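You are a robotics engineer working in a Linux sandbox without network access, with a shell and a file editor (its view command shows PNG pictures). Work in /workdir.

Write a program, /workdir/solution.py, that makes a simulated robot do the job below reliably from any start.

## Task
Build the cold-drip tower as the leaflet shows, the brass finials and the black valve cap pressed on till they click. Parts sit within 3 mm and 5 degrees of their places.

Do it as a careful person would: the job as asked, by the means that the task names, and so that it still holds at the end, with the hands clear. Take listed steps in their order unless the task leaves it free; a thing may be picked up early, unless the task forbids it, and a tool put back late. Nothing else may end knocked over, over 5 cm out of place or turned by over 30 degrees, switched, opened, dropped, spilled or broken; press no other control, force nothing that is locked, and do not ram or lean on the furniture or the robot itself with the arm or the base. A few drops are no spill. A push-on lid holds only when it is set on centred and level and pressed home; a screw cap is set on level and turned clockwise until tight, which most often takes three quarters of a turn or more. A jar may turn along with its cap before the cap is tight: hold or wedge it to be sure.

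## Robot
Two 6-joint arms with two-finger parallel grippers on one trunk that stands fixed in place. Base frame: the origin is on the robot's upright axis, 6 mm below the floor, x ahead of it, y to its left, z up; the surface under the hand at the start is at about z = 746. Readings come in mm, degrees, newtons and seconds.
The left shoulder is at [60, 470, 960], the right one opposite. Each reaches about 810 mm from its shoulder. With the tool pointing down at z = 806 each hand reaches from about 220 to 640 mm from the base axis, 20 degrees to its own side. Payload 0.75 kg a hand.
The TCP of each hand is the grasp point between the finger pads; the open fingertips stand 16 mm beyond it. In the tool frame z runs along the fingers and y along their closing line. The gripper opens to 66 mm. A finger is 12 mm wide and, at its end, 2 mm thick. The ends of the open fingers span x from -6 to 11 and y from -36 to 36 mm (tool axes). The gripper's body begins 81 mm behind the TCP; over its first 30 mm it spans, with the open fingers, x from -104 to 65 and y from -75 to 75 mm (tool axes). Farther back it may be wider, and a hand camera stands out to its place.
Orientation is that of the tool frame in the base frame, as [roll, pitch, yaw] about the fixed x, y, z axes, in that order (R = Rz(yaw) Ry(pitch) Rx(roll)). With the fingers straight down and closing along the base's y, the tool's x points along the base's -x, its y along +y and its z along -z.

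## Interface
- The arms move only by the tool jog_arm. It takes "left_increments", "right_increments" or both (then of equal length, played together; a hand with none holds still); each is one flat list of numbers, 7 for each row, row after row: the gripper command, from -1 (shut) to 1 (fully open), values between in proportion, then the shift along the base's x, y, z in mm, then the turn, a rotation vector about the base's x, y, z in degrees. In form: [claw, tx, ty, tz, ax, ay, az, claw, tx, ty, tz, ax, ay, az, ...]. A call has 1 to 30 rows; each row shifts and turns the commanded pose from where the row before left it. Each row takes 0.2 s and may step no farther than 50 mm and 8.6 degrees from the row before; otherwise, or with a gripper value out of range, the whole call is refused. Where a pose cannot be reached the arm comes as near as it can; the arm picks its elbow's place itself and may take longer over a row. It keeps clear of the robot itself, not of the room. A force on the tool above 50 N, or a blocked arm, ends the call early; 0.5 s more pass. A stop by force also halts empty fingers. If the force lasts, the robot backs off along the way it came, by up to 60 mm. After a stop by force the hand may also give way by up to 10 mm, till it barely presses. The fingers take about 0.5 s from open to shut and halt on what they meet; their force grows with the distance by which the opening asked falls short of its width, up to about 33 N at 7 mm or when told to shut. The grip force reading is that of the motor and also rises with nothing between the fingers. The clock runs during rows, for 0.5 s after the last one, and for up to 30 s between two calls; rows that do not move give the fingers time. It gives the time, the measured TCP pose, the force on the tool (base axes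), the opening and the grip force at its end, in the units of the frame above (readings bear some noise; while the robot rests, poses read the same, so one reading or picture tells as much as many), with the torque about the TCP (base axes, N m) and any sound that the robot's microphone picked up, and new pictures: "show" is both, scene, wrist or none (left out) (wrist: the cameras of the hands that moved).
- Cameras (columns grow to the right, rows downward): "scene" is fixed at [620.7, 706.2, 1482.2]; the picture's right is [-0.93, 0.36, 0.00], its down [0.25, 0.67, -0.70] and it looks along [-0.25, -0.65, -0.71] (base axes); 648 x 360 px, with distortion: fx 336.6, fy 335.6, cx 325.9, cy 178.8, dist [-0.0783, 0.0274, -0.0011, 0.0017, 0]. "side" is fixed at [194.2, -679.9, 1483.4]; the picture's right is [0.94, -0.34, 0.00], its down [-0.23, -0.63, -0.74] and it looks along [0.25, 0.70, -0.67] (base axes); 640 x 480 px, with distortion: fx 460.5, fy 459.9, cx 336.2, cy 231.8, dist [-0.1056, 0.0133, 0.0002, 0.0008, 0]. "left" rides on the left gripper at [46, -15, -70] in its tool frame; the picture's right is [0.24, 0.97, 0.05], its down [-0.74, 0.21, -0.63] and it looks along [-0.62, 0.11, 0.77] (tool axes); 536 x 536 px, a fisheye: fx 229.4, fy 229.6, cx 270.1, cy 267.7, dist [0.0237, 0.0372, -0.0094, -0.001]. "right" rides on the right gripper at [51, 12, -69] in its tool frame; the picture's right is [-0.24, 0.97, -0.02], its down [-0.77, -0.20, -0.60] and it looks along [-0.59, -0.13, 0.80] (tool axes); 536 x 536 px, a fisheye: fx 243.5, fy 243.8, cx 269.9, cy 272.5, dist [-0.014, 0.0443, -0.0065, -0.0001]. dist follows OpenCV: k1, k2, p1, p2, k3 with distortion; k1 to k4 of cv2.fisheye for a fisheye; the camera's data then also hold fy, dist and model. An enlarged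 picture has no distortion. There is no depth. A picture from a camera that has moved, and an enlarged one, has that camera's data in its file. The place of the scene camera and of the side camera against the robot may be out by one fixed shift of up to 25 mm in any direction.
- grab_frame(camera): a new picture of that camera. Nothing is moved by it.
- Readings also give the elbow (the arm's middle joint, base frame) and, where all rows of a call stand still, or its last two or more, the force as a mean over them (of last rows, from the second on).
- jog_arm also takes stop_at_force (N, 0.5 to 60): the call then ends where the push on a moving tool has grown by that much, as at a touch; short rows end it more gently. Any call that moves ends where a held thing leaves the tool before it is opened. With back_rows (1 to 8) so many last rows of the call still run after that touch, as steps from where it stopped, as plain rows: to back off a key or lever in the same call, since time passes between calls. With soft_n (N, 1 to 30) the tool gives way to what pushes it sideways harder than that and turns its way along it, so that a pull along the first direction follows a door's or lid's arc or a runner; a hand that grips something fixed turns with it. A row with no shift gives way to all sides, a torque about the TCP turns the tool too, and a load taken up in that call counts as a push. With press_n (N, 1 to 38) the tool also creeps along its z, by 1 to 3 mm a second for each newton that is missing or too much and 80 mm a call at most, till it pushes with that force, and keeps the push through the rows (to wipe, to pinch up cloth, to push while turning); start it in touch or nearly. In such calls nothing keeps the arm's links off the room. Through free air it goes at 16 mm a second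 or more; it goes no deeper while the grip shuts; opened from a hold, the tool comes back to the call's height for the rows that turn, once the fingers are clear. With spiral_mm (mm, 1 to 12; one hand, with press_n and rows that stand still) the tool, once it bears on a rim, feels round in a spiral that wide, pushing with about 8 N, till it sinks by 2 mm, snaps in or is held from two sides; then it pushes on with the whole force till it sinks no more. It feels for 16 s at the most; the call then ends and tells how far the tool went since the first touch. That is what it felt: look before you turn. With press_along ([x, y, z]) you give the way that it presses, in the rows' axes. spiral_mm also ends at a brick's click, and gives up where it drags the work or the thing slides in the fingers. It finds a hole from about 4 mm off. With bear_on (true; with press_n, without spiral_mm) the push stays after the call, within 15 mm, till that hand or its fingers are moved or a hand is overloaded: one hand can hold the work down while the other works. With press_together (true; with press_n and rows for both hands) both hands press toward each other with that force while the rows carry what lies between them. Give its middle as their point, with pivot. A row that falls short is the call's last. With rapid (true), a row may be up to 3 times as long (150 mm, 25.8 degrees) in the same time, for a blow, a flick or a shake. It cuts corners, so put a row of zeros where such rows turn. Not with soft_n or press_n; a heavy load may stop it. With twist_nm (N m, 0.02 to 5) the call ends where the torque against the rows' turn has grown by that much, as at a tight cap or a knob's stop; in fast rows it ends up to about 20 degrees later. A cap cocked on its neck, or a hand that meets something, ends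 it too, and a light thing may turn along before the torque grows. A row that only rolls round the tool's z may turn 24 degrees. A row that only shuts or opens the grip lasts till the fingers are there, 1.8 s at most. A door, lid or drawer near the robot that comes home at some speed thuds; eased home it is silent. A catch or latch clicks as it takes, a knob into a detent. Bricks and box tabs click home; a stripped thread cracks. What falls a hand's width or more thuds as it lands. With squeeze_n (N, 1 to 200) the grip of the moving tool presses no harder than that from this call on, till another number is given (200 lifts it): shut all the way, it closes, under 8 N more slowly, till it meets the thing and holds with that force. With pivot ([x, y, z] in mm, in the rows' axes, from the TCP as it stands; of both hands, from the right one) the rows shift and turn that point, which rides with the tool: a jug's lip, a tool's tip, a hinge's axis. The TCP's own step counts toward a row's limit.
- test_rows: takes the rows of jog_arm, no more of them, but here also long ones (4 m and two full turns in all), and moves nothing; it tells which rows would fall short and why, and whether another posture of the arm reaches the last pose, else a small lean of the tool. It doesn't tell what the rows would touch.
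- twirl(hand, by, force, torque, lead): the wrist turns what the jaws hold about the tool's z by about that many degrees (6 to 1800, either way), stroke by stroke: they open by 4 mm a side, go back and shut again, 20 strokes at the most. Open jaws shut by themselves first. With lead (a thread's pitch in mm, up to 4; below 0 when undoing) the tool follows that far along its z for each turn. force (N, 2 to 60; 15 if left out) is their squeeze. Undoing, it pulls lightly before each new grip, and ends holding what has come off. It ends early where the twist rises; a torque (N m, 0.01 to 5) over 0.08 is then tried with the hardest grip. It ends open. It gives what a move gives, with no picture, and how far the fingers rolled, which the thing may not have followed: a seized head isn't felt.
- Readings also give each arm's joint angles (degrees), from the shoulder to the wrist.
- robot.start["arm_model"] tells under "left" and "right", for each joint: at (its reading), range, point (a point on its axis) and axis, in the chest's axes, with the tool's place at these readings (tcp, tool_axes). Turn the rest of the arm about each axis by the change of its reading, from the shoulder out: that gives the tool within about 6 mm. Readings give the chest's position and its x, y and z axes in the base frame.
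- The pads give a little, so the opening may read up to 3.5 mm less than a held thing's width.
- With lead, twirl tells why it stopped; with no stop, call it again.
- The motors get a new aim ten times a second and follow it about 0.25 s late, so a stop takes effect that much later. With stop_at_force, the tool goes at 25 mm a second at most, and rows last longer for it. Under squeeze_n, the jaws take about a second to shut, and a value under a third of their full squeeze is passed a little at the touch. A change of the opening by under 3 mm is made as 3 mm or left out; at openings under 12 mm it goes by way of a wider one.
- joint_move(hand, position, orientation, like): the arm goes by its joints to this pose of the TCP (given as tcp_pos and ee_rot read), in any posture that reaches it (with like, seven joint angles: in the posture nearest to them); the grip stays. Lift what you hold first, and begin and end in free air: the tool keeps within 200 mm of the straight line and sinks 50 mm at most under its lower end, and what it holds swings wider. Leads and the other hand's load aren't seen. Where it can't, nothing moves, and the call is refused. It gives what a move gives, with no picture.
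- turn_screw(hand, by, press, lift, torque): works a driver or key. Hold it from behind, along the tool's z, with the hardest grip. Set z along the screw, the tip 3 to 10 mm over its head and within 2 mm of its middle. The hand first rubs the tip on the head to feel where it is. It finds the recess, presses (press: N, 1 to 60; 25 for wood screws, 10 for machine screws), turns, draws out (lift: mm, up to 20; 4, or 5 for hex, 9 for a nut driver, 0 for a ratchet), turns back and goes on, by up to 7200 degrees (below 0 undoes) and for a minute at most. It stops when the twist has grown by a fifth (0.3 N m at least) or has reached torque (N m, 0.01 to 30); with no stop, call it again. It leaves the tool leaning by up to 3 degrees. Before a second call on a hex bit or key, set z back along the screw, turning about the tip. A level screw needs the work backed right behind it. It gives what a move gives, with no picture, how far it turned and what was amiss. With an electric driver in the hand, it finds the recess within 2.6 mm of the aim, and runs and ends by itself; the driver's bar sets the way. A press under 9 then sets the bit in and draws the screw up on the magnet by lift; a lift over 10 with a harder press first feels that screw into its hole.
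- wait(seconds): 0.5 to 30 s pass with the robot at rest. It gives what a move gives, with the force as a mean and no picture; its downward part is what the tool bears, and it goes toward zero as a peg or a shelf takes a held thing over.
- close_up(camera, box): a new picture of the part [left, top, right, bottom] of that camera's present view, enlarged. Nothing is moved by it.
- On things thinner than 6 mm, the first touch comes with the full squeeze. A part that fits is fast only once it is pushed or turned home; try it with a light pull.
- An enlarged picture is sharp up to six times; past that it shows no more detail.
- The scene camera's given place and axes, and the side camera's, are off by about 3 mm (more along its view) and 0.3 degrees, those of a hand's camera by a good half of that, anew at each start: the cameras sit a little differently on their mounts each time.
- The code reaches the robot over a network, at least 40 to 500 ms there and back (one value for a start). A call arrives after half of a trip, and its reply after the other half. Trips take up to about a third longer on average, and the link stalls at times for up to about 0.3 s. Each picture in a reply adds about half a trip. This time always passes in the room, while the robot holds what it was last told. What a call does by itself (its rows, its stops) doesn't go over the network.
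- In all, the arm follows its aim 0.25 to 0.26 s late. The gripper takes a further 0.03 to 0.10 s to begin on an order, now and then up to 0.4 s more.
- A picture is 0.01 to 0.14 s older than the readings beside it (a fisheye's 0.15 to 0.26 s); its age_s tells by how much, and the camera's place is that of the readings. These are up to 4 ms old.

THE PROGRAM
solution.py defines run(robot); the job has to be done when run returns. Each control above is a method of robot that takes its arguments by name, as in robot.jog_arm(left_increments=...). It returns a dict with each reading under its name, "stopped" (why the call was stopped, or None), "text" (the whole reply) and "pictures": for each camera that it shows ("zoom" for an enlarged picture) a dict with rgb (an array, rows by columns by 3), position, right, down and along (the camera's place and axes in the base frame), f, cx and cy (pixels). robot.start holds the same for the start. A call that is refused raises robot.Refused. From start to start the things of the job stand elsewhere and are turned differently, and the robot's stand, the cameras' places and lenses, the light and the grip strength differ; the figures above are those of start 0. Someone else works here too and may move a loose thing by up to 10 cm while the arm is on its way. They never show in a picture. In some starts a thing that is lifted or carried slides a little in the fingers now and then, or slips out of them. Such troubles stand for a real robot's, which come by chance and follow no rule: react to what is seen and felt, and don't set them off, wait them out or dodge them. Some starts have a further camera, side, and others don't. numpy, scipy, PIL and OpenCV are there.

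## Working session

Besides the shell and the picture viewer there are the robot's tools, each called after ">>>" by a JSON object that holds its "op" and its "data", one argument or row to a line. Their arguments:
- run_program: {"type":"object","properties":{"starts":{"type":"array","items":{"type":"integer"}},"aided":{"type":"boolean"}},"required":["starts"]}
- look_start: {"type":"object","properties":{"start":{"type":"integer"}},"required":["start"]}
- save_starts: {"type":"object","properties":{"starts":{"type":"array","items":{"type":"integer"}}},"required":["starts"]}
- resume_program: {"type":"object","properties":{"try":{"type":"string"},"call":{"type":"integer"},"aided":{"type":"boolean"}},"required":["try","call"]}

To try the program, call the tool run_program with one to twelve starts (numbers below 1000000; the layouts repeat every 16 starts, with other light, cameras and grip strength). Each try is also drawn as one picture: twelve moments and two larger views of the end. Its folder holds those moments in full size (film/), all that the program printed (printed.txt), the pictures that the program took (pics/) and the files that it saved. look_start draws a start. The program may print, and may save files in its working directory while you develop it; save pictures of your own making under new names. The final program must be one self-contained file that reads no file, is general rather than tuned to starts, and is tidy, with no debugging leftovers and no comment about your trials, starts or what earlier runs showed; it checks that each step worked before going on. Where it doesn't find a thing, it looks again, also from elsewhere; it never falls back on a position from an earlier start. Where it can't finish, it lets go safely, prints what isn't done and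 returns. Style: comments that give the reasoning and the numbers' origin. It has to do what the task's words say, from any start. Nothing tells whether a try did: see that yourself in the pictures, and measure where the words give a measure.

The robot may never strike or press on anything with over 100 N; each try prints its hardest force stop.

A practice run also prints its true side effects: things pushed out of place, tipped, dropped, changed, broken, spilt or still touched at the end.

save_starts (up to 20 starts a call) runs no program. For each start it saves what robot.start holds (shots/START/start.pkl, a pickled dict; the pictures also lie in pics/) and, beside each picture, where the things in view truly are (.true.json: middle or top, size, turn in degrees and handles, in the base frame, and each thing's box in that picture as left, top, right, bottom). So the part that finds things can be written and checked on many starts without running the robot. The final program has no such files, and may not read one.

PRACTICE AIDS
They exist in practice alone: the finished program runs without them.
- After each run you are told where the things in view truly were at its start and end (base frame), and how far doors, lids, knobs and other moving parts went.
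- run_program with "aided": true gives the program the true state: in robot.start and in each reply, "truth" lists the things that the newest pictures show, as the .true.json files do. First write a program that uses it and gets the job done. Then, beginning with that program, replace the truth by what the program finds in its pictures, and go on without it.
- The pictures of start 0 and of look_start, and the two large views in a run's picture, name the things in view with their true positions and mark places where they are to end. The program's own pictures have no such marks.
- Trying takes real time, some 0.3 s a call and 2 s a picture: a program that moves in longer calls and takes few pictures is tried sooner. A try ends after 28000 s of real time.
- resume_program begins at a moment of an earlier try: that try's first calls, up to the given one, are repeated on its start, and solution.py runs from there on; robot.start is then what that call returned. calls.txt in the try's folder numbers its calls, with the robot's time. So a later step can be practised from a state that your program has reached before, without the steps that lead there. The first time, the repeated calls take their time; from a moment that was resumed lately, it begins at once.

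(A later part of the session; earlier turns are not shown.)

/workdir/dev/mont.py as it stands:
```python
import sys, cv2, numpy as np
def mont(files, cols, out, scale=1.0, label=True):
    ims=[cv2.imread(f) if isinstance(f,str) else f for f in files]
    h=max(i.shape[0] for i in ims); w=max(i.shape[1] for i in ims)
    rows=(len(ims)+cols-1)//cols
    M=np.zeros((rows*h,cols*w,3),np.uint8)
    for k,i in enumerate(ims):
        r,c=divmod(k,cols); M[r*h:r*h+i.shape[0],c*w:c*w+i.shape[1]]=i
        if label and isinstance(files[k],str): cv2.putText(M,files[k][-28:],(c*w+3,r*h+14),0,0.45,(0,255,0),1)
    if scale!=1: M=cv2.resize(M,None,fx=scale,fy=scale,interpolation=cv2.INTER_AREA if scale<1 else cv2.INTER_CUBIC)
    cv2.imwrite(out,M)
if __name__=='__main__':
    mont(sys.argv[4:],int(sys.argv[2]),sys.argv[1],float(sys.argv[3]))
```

View /workdir/out/m.png

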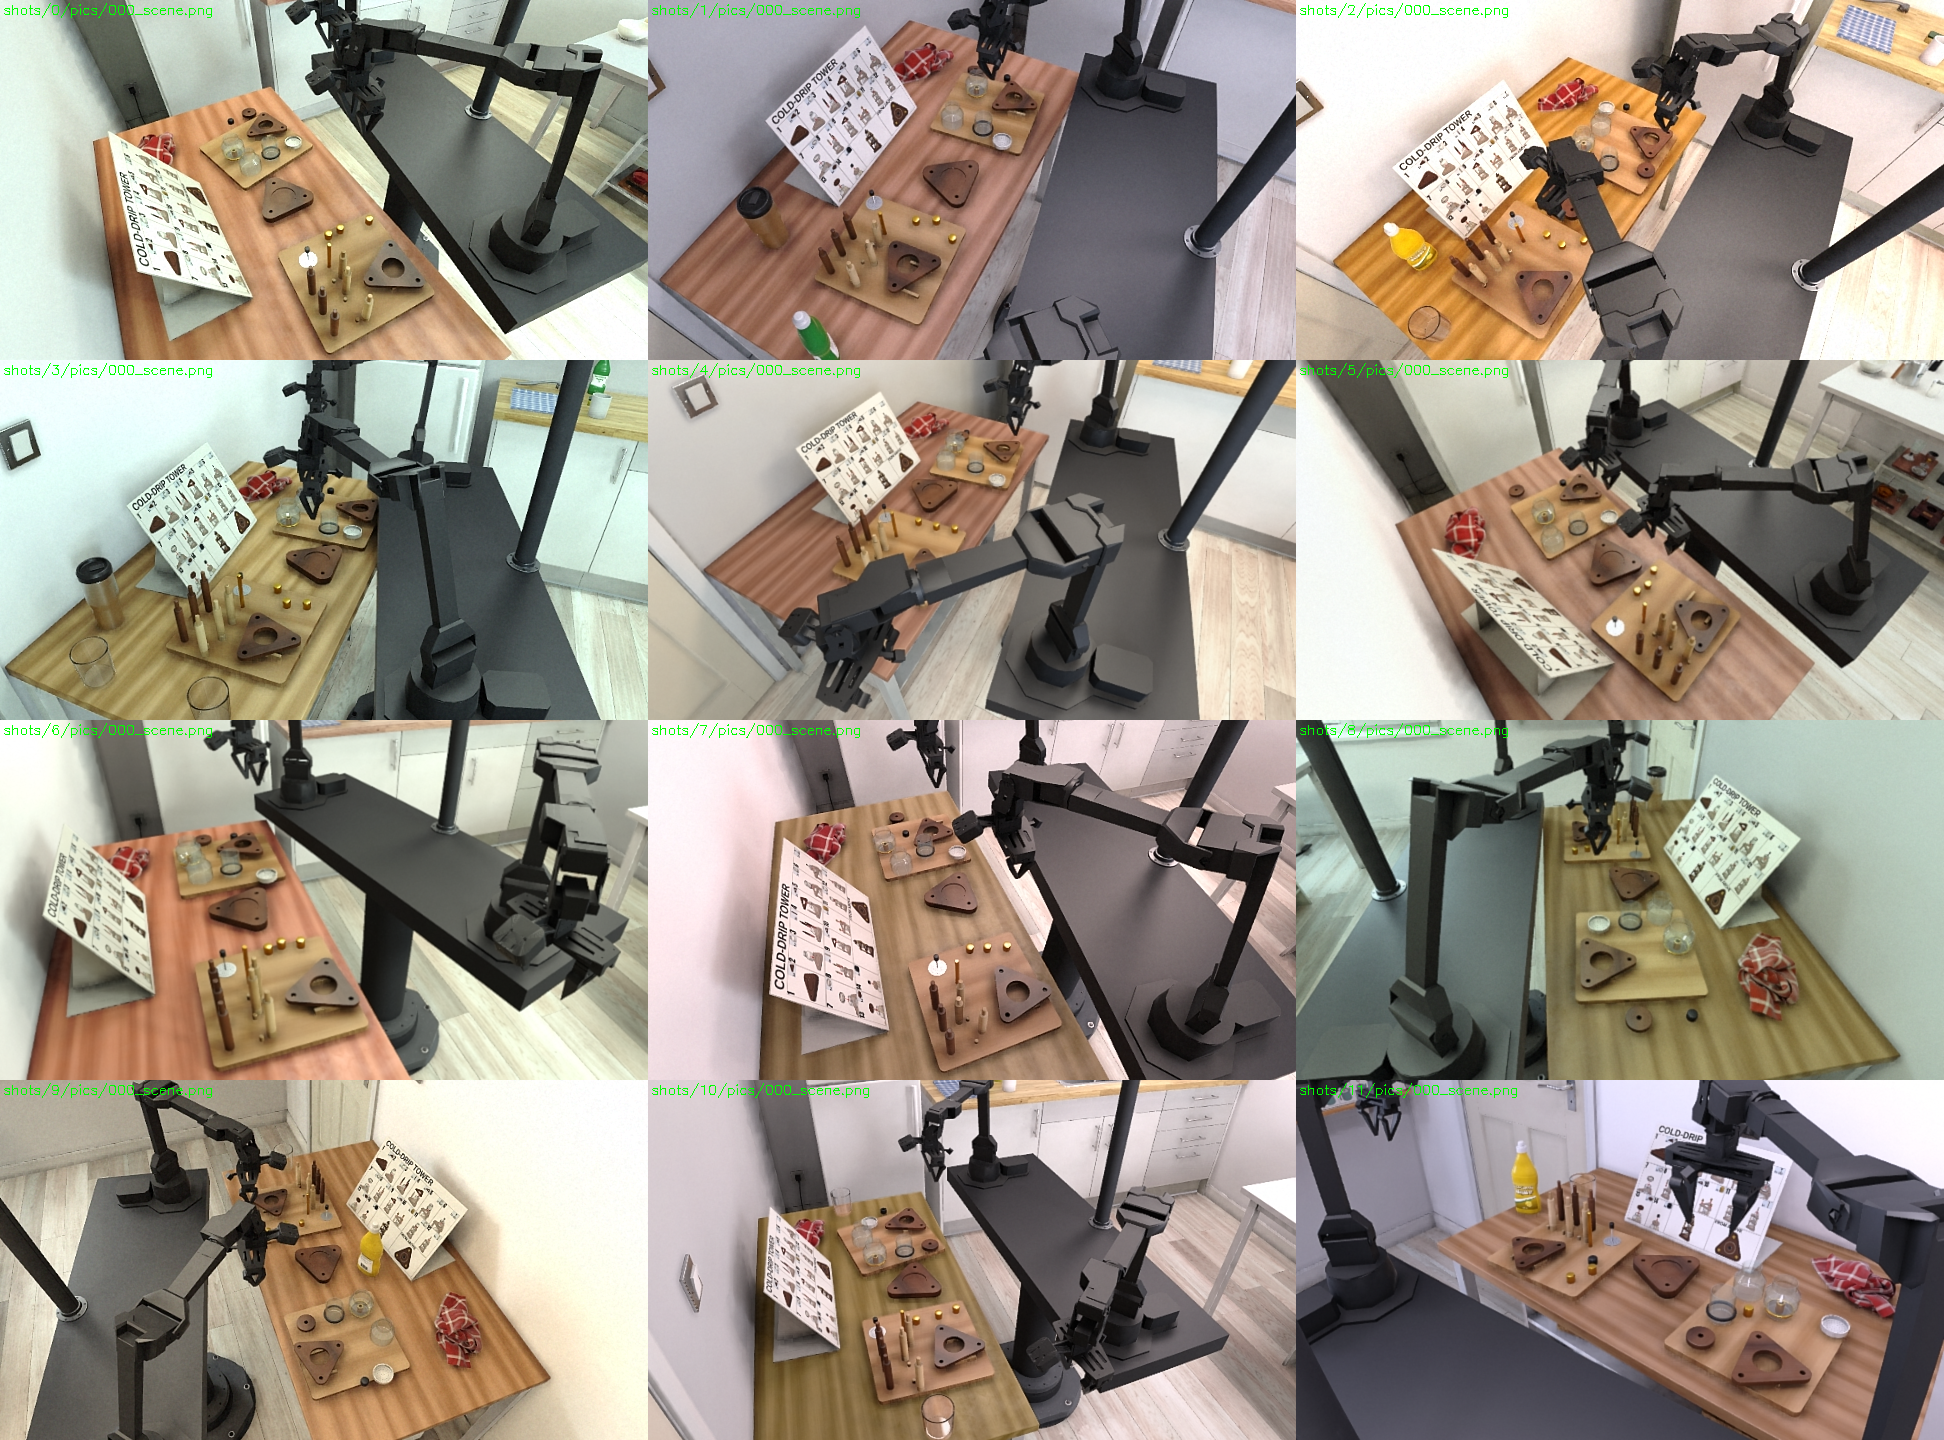

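View /workdir/out/m2.png

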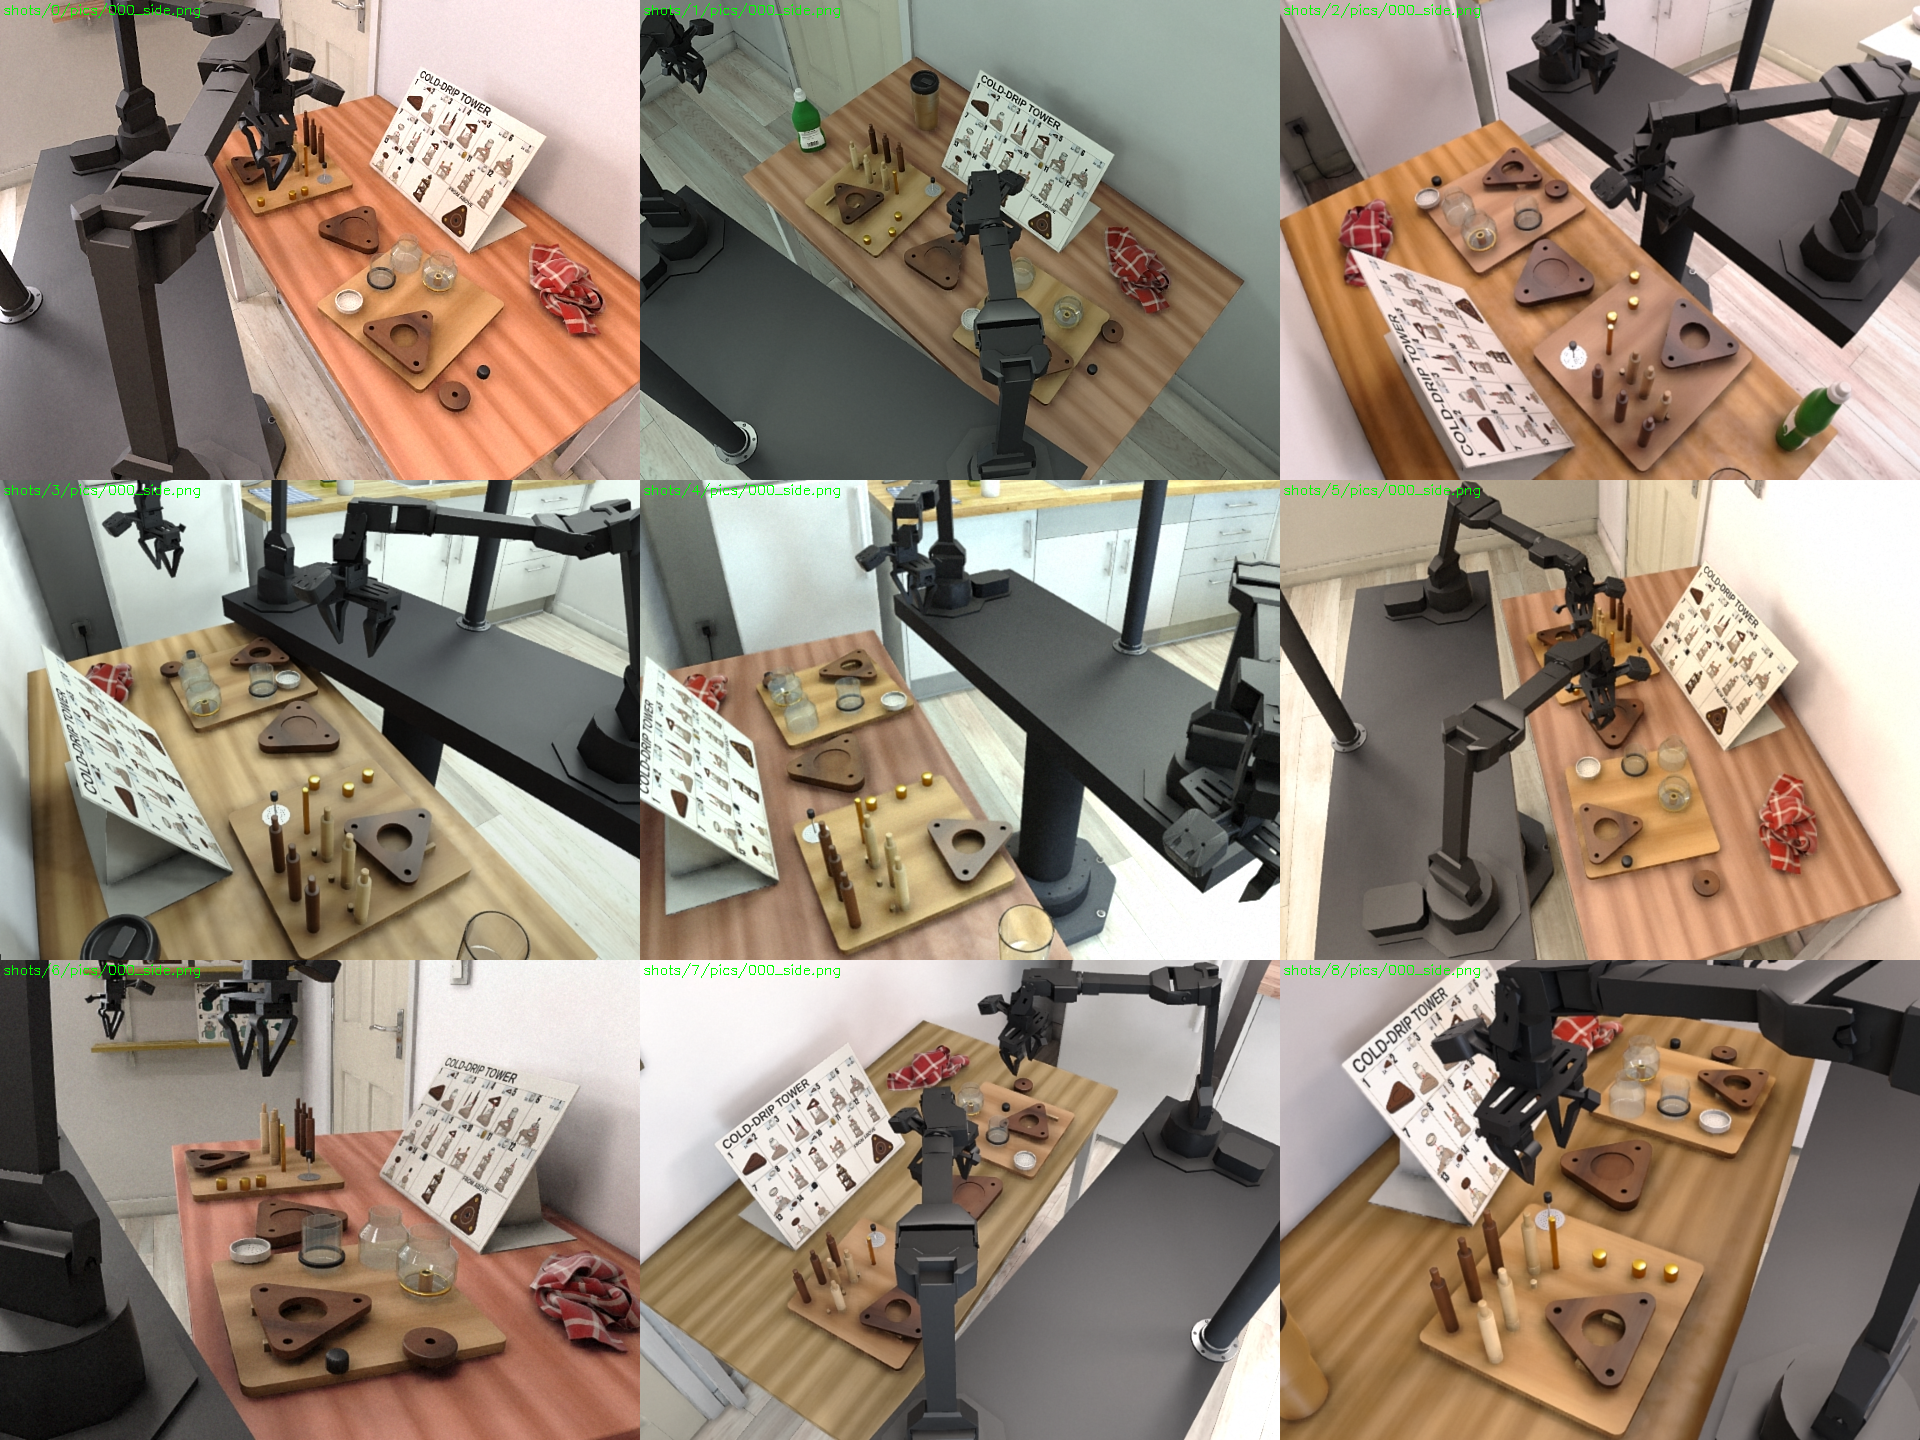

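```bash
cd /workdir; cat > solution.py <<'E'
import numpy as np, cv2
def proj(p,P):
    d=np.array(P,float)-p['position']
    c=np.array([d@p['right'],d@p['down'],d@p['along']])
    K=np.array([[p['f'],0,p['cx']],[0,p.get('fy',p['f']),p['cy']],[0,0,1]])
    if p.get('model')=='fisheye':
        return cv2.fisheye.projectPoints(c.reshape(1,1,3),np.zeros(3),np.zeros(3),K,np.array(p['dist']))[0].ravel()
    return cv2.projectPoints(c.reshape(1,3),np.zeros(3),np.zeros(3),K,np.array(p['dist']))[0].ravel()
def run(robot):
    s=robot.start
    for t in s['truth']: print(t)
    r=robot.close_up(camera='side',box=[360,60,560,260]); print(r['text']); print({k:v for k,v in r['pictures']['zoom'].items() if k!='rgb'}, r['pictures']['zoom']['rgb'].shape)
    for b in ([380,70,480,170],[450,100,550,200],[365,130,465,230],[420,160,520,260]):
        r=robot.close_up(camera='side',box=b); print(r['text'],r['pictures']['zoom']['rgb'].shape)
    for b in ([310,190,400,270],[355,220,465,305],[320,270,440,380],[425,350,505,420],[240,100,360,220]):
        r=robot.close_up(camera='side',box=b); print(r['pictures']['zoom']['rgb'].shape)
    for b in ([290,225,390,345],[290,205,390,275],[355,230,435,300]):
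        r=robot.close_up(camera='scene',box=b); print(r['pictures']['zoom']['rgb'].shape)
    r=robot.close_up(camera='left',box=[130,280,330,440]); print(r['text']); print({k:v for k,v in r['pictures']['zoom'].items() if k!='rgb'}, r['pictures']['zoom']['rgb'].shape)
    print(r.keys())
    print([a for a in dir(robot) if not a.startswith('_')])
E
```

```text
(no output)
```

>>> {"op": "run_program", "data": {
  "starts": [0],
  "aided": true
}}

```text
start 0: the program ran to its end; ended at 4 s after 14 calls; force stops 0; side effects: none; picture: runs/002_start0/film.png
truly, at the start (base frame, mm): drip tower base middle [481.0, 73.0, 757.0], turned 71.0 degrees; dark post middle [501.0, 466.0, 813.0], turned 48.0 degrees; pale post middle [427.0, 460.0, 815.0], turned 156.0 degrees; dark post middle [507.0, 415.0, 813.0], turned -68.0 degrees; pale post middle [443.0, 390.0, 815.0], turned 86.0 degrees; dark post middle [513.0, 364.0, 813.0], turned 170.0 degrees; pale post middle [435.0, 350.0, 815.0], turned -112.0 degrees; tower shelf middle [336.0, 385.0, 777.0], turned -83.0 degrees; tower shelf middle [478.0, -255.0, 777.0], turned -66.0 degrees; drip carafe middle [556.0, -80.0, 797.0], turned -130.0 degrees; grounds cylinder middle [483.0, -114.0, 793.0], turned -163.0 degrees; drip sieve middle [495.0, 282.0, 787.0], turned -176.0 degrees; shower dish middle [401.0, -145.0, 769.0], turned 62.0 degrees; water tank middle [592.0, -157.0, 800.0], turned 13.0 degrees; valve stem middle [454.0, 315.0, 803.0], turned 12.0 degrees; tank lid middle [500.0, -391.0, 754.0], turned 46.0 degrees
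truly, at the end (base frame, mm): drip tower base middle [481.0, 73.0, 757.0], turned 71.0 degrees; dark post middle [501.0, 466.0, 813.0], turned 48.0 degrees; pale post middle [427.0, 460.0, 815.0], turned 156.0 degrees; dark post middle [507.0, 415.0, 813.0], turned -68.0 degrees; pale post middle [443.0, 390.0, 815.0], turned 86.0 degrees; dark post middle [513.0, 364.0, 813.0], turned 170.0 degrees; pale post middle [435.0, 350.0, 815.0], turned -112.0 degrees; tower shelf middle [336.0, 385.0, 777.0], turned -83.0 degrees; tower shelf middle [478.0, -255.0, 777.0], turned -66.0 degrees; drip carafe middle [556.0, -80.0, 797.0], turned -130.0 degrees; grounds cylinder middle [483.0, -114.0, 793.0], turned -163.0 degrees; drip sieve middle [495.0, 282.0, 787.0], turned -176.0 degrees; shower dish middle [401.0, -145.0, 769.0], turned 62.0 degrees; water tank middle [592.0, -157.0, 800.0], turned 13.0 degrees; valve stem middle [454.0, 315.0, 803.0], turned 12.0 degrees; tank lid middle [500.0, -391.0, 754.0], turned 46.0 degrees
lt': 0, 'foot_top_z': [750.0, 875.0]}
{'name': 'pale post', 'centre': [435.0, 350.0, 815.0], 'size': [18.0, 18.0, 108.0], 'yaw': -112.0, 'tilt': 0, 'foot_top_z': [761.0, 869.0]}
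{'name': 'tower shelf', 'centre': [336.0, 385.0, 777.0], 'size': [138.0, 123.0, 9.0], 'yaw': -83.0, 'tilt': 0, 'foot_top_z': [772.0, 781.0]}
{'name': 'tower shelf', 'centre': [478.0, -255.0, 777.0], 'size': [138.0, 123.0, 9.0], 'yaw': -66.0, 'tilt': 0, 'foot_top_z': [772.0, 781.0]}
{'name': 'drip carafe', 'centre': [556.0, -80.0, 797.0], 'size': [67.0, 67.0, 72.0], 'yaw': -130.0, 'tilt': 0, 'foot_top_z': [761.0, 833.0]}
{'name': 'grounds cylinder', 'centre': [483.0, -114.0, 793.0], 'size': [60.0, 60.0, 65.0], 'yaw': -163.0, 'tilt': 0, 'foot_top_z': [761.0, 826.0]}
{'name': 'drip sieve', 'centre': [495.0, 282.0, 787.0], 'size': [44.0, 44.0, 53.0], 'yaw': -176.0, 'tilt': 0, 'foot_top_z': [761.0, 814.0]}
{'name': 'shower dish', 'centre': [401.0, -145.0, 769.0], 'size': [54.0, 54.0, 17.0], 'yaw': 62.0, 'tilt': 0, 'foot_top_z': [761.0, 778.0]}
{'name': 'water tank', 'centre': [592.0, -157.0, 800.0], 'size': [70.0, 69.0, 79.0], 'yaw': 13.0, 'tilt': 0, 'foot_top_z': [761.0, 840.0]}
{'name': 'valve stem', 'centre': [454.0, 315.0, 803.0], 'size': [9.0, 9.0, 104.0], 'yaw': 12.0, 'tilt': 0, 'foot_top_z': [751.0, 855.0]}
{'name': 'tank lid', 'centre': [500.0, -391.0, 754.0], 'size': [54.0, 54.0, 16.0], 'yaw': 46.0, 'tilt': 0, 'foot_top_z': [746.0, 762.0]}
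2.31 times; it has an f, cx and cy of its own
{'position': array([ 194.2, -679.9, 1483.4]), 'right': array([ 0.9409, -0.3385,  0.    ]), 'down': array([-0.226 , -0.6283, -0.7444]), 'along': array([ 0.252 ,  0.7005, -0.6677]), 'f': 1061.8, 'cx': 23.8, 'cy': 413.2, 'age_s': 0.066} (480, 640, 3)
4.62 times; it has an f, cx and cy of its own (480, 640, 3)
4.61 times; it has an f, cx and cy of its own (480, 640, 3)
4.73 times; it has an f, cx and cy of its own (480, 640, 3)
4.70 times; it has an f, cx and cy of its own (480, 640, 3)
(480, 640, 3)
(480, 640, 3)
(480, 640, 3)
(480, 640, 3)
(480, 640, 3)
(359, 648, 3)
(359, 648, 3)
(359, 648, 3)
2.00 times; it has an f, cx and cy of its own
{'position': array([ 272. ,  135. , 1102.9]), 'right': array([-0.2332,  0.9718, -0.0356]), 'down': array([0.7532, 0.2037, 0.6255]), 'along': array([ 0.6151,  0.119 , -0.7794]), 'f': 459.5, 'cx': 388.0, 'cy': 16.9, 'age_s': 0.237} (536, 536, 3)
dict_keys(['stopped', 'text', '2.00 times; it has an f, cx and cy of its own', 'truth', 'pictures'])
['Refused', 'start']
```

```bash
cd /workdir; ls -R runs/002_start0 | head -70; cat runs/002_start0/calls.txt | head; f=(runs/002_start0/pics/*zoom.png); python3 dev/mont.py out/m.png 2 1.4 ${f[@]:1:4};  python3 dev/mont.py out/m2.png 3 1 ${f[@]:5:9}
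```

```text
runs/002_start0:
calls.txt
film
film.png
pics
printed.txt
solution.py

runs/002_start0/film:
00_0s.png
01_0s.png
02_0s.png
03_0s.png
04_0s.png
05_0s.png
06_4s.png
07_4s.png
08_4s.png
09_4s.png
10_4s.png
11_4s.png

runs/002_start0/pics:
000_left.json
000_left.png
000_right.json
000_right.png
000_scene.json
000_scene.png
000_side.json
000_side.png
001_zoom.json
001_zoom.png
002_zoom.json
002_zoom.png
003_zoom.json
003_zoom.png
004_zoom.json
004_zoom.png
005_zoom.json
005_zoom.png
006_zoom.json
006_zoom.png
007_zoom.json
007_zoom.png
008_zoom.json
008_zoom.png
009_zoom.json
009_zoom.png
010_zoom.json
010_zoom.png
011_zoom.json
011_zoom.png
012_zoom.json
012_zoom.png
013_zoom.json
013_zoom.png
014_zoom.json
014_zoom.png
1 0.2 s close_up
2 0.5 s close_up
3 0.8 s close_up
4 1.1 s close_up
5 1.4 s close_up
6 1.6 s close_up
7 2.0 s close_up
8 2.3 s close_up
9 2.5 s close_up
10 2.9 s close_up
```

View /workdir/out/m.png

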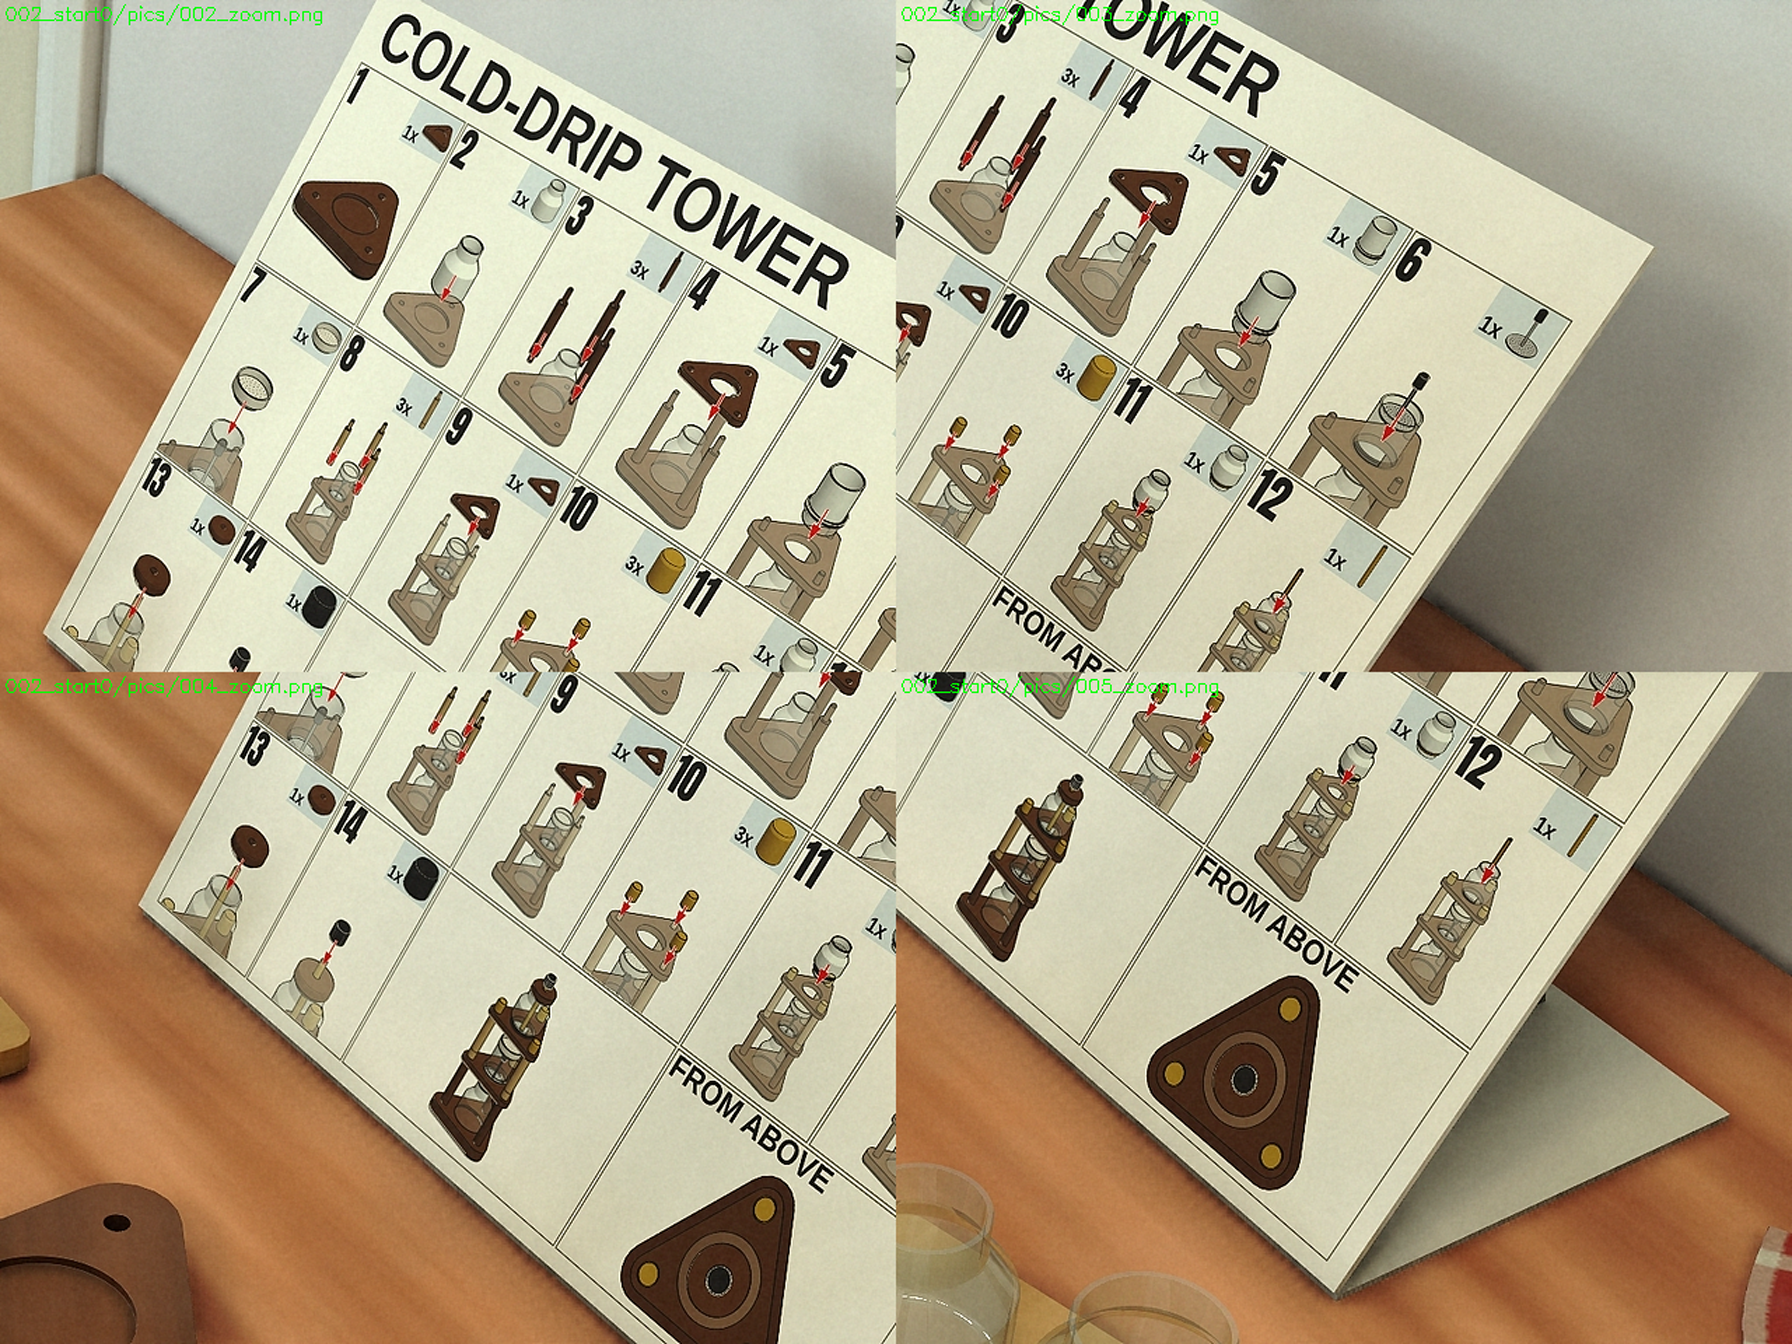

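View /workdir/out/m2.png

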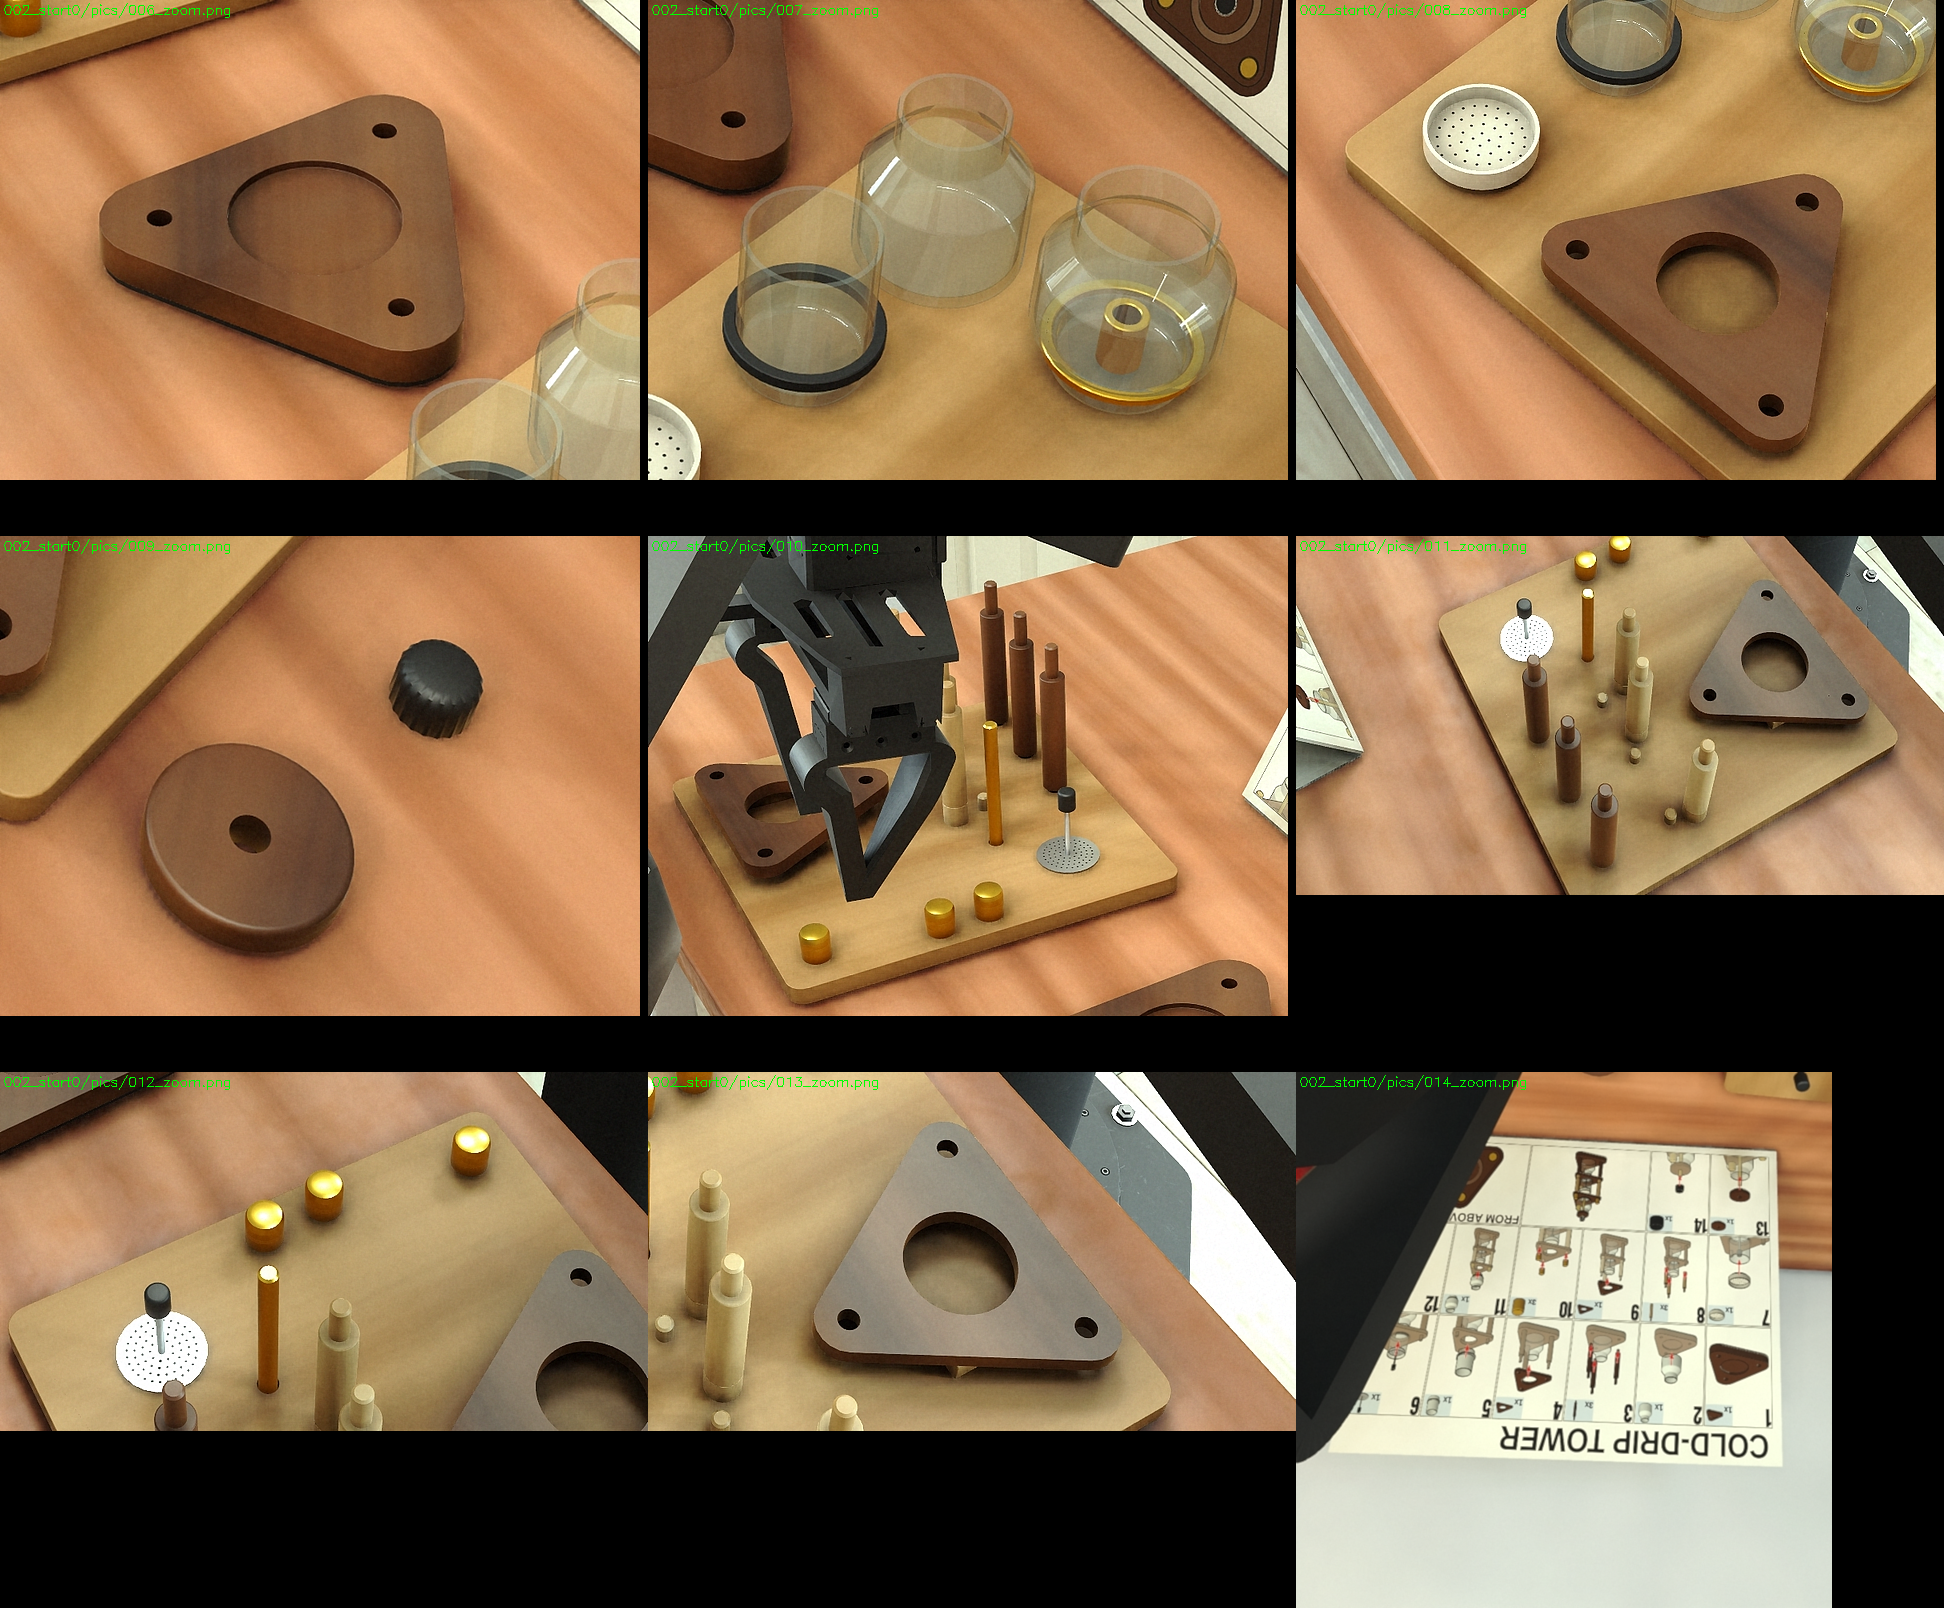

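>>> {"op": "save_starts", "data": {
  "starts": [16,17,18,19,20,21,22,23,24,25,26,27,28,29,30,31,1000,50001,700002,900003]
}}

```text
shots/16: start.pkl, pics/000_scene.true.json, pics/000_right.true.json, pics/000_left.true.json, pics/000_side.true.json
shots/17: start.pkl, pics/000_scene.true.json, pics/000_right.true.json, pics/000_left.true.json, pics/000_side.true.json
shots/18: start.pkl, pics/000_scene.true.json, pics/000_right.true.json, pics/000_left.true.json, pics/000_side.true.json
shots/19: start.pkl, pics/000_scene.true.json, pics/000_right.true.json, pics/000_left.true.json, pics/000_side.true.json
shots/20: start.pkl, pics/000_scene.true.json, pics/000_right.true.json, pics/000_left.true.json, pics/000_side.true.json
shots/21: start.pkl, pics/000_scene.true.json, pics/000_right.true.json, pics/000_left.true.json, pics/000_side.true.json
shots/22: start.pkl, pics/000_scene.true.json, pics/000_right.true.json, pics/000_left.true.json, pics/000_side.true.json
shots/23: start.pkl, pics/000_scene.true.json, pics/000_right.true.json, pics/000_left.true.json, pics/000_side.true.json
shots/24: start.pkl, pics/000_scene.true.json, pics/000_right.true.json, pics/000_left.true.json, pics/000_side.true.json
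shots/25: start.pkl, pics/000_scene.true.json, pics/000_right.true.json, pics/000_left.true.json, pics/000_side.true.json
shots/26: start.pkl, pics/000_scene.true.json, pics/000_right.true.json, pics/000_left.true.json, pics/000_side.true.json
shots/27: start.pkl, pics/000_scene.true.json, pics/000_right.true.json, pics/000_left.true.json, pics/000_side.true.json
shots/28: start.pkl, pics/000_scene.true.json, pics/000_right.true.json, pics/000_left.true.json, pics/000_side.true.json
shots/29: start.pkl, pics/000_scene.true.json, pics/000_right.true.json, pics/000_left.true.json, pics/000_side.true.json
shots/30: start.pkl, pics/000_scene.true.json, pics/000_right.true.json, pics/000_left.true.json, pics/000_side.true.json
shots/31: start.pkl, pics/000_scene.true.json, pics/000_right.true.json, pics/000_left.true.json, pics/000_side.true.json
shots/1000: start.pkl, pics/000_scene.true.json, pics/000_right.true.json, pics/000_left.true.json, pics/000_side.true.json
shots/50001: start.pkl, pics/000_scene.true.json, pics/000_right.true.json, pics/000_left.true.json, pics/000_side.true.json
shots/700002: start.pkl, pics/000_scene.true.json, pics/000_right.true.json, pics/000_left.true.json, pics/000_side.true.json
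shots/900003: start.pkl, pics/000_scene.true.json, pics/000_right.true.json, pics/000_left.true.json, pics/000_side.true.json
```

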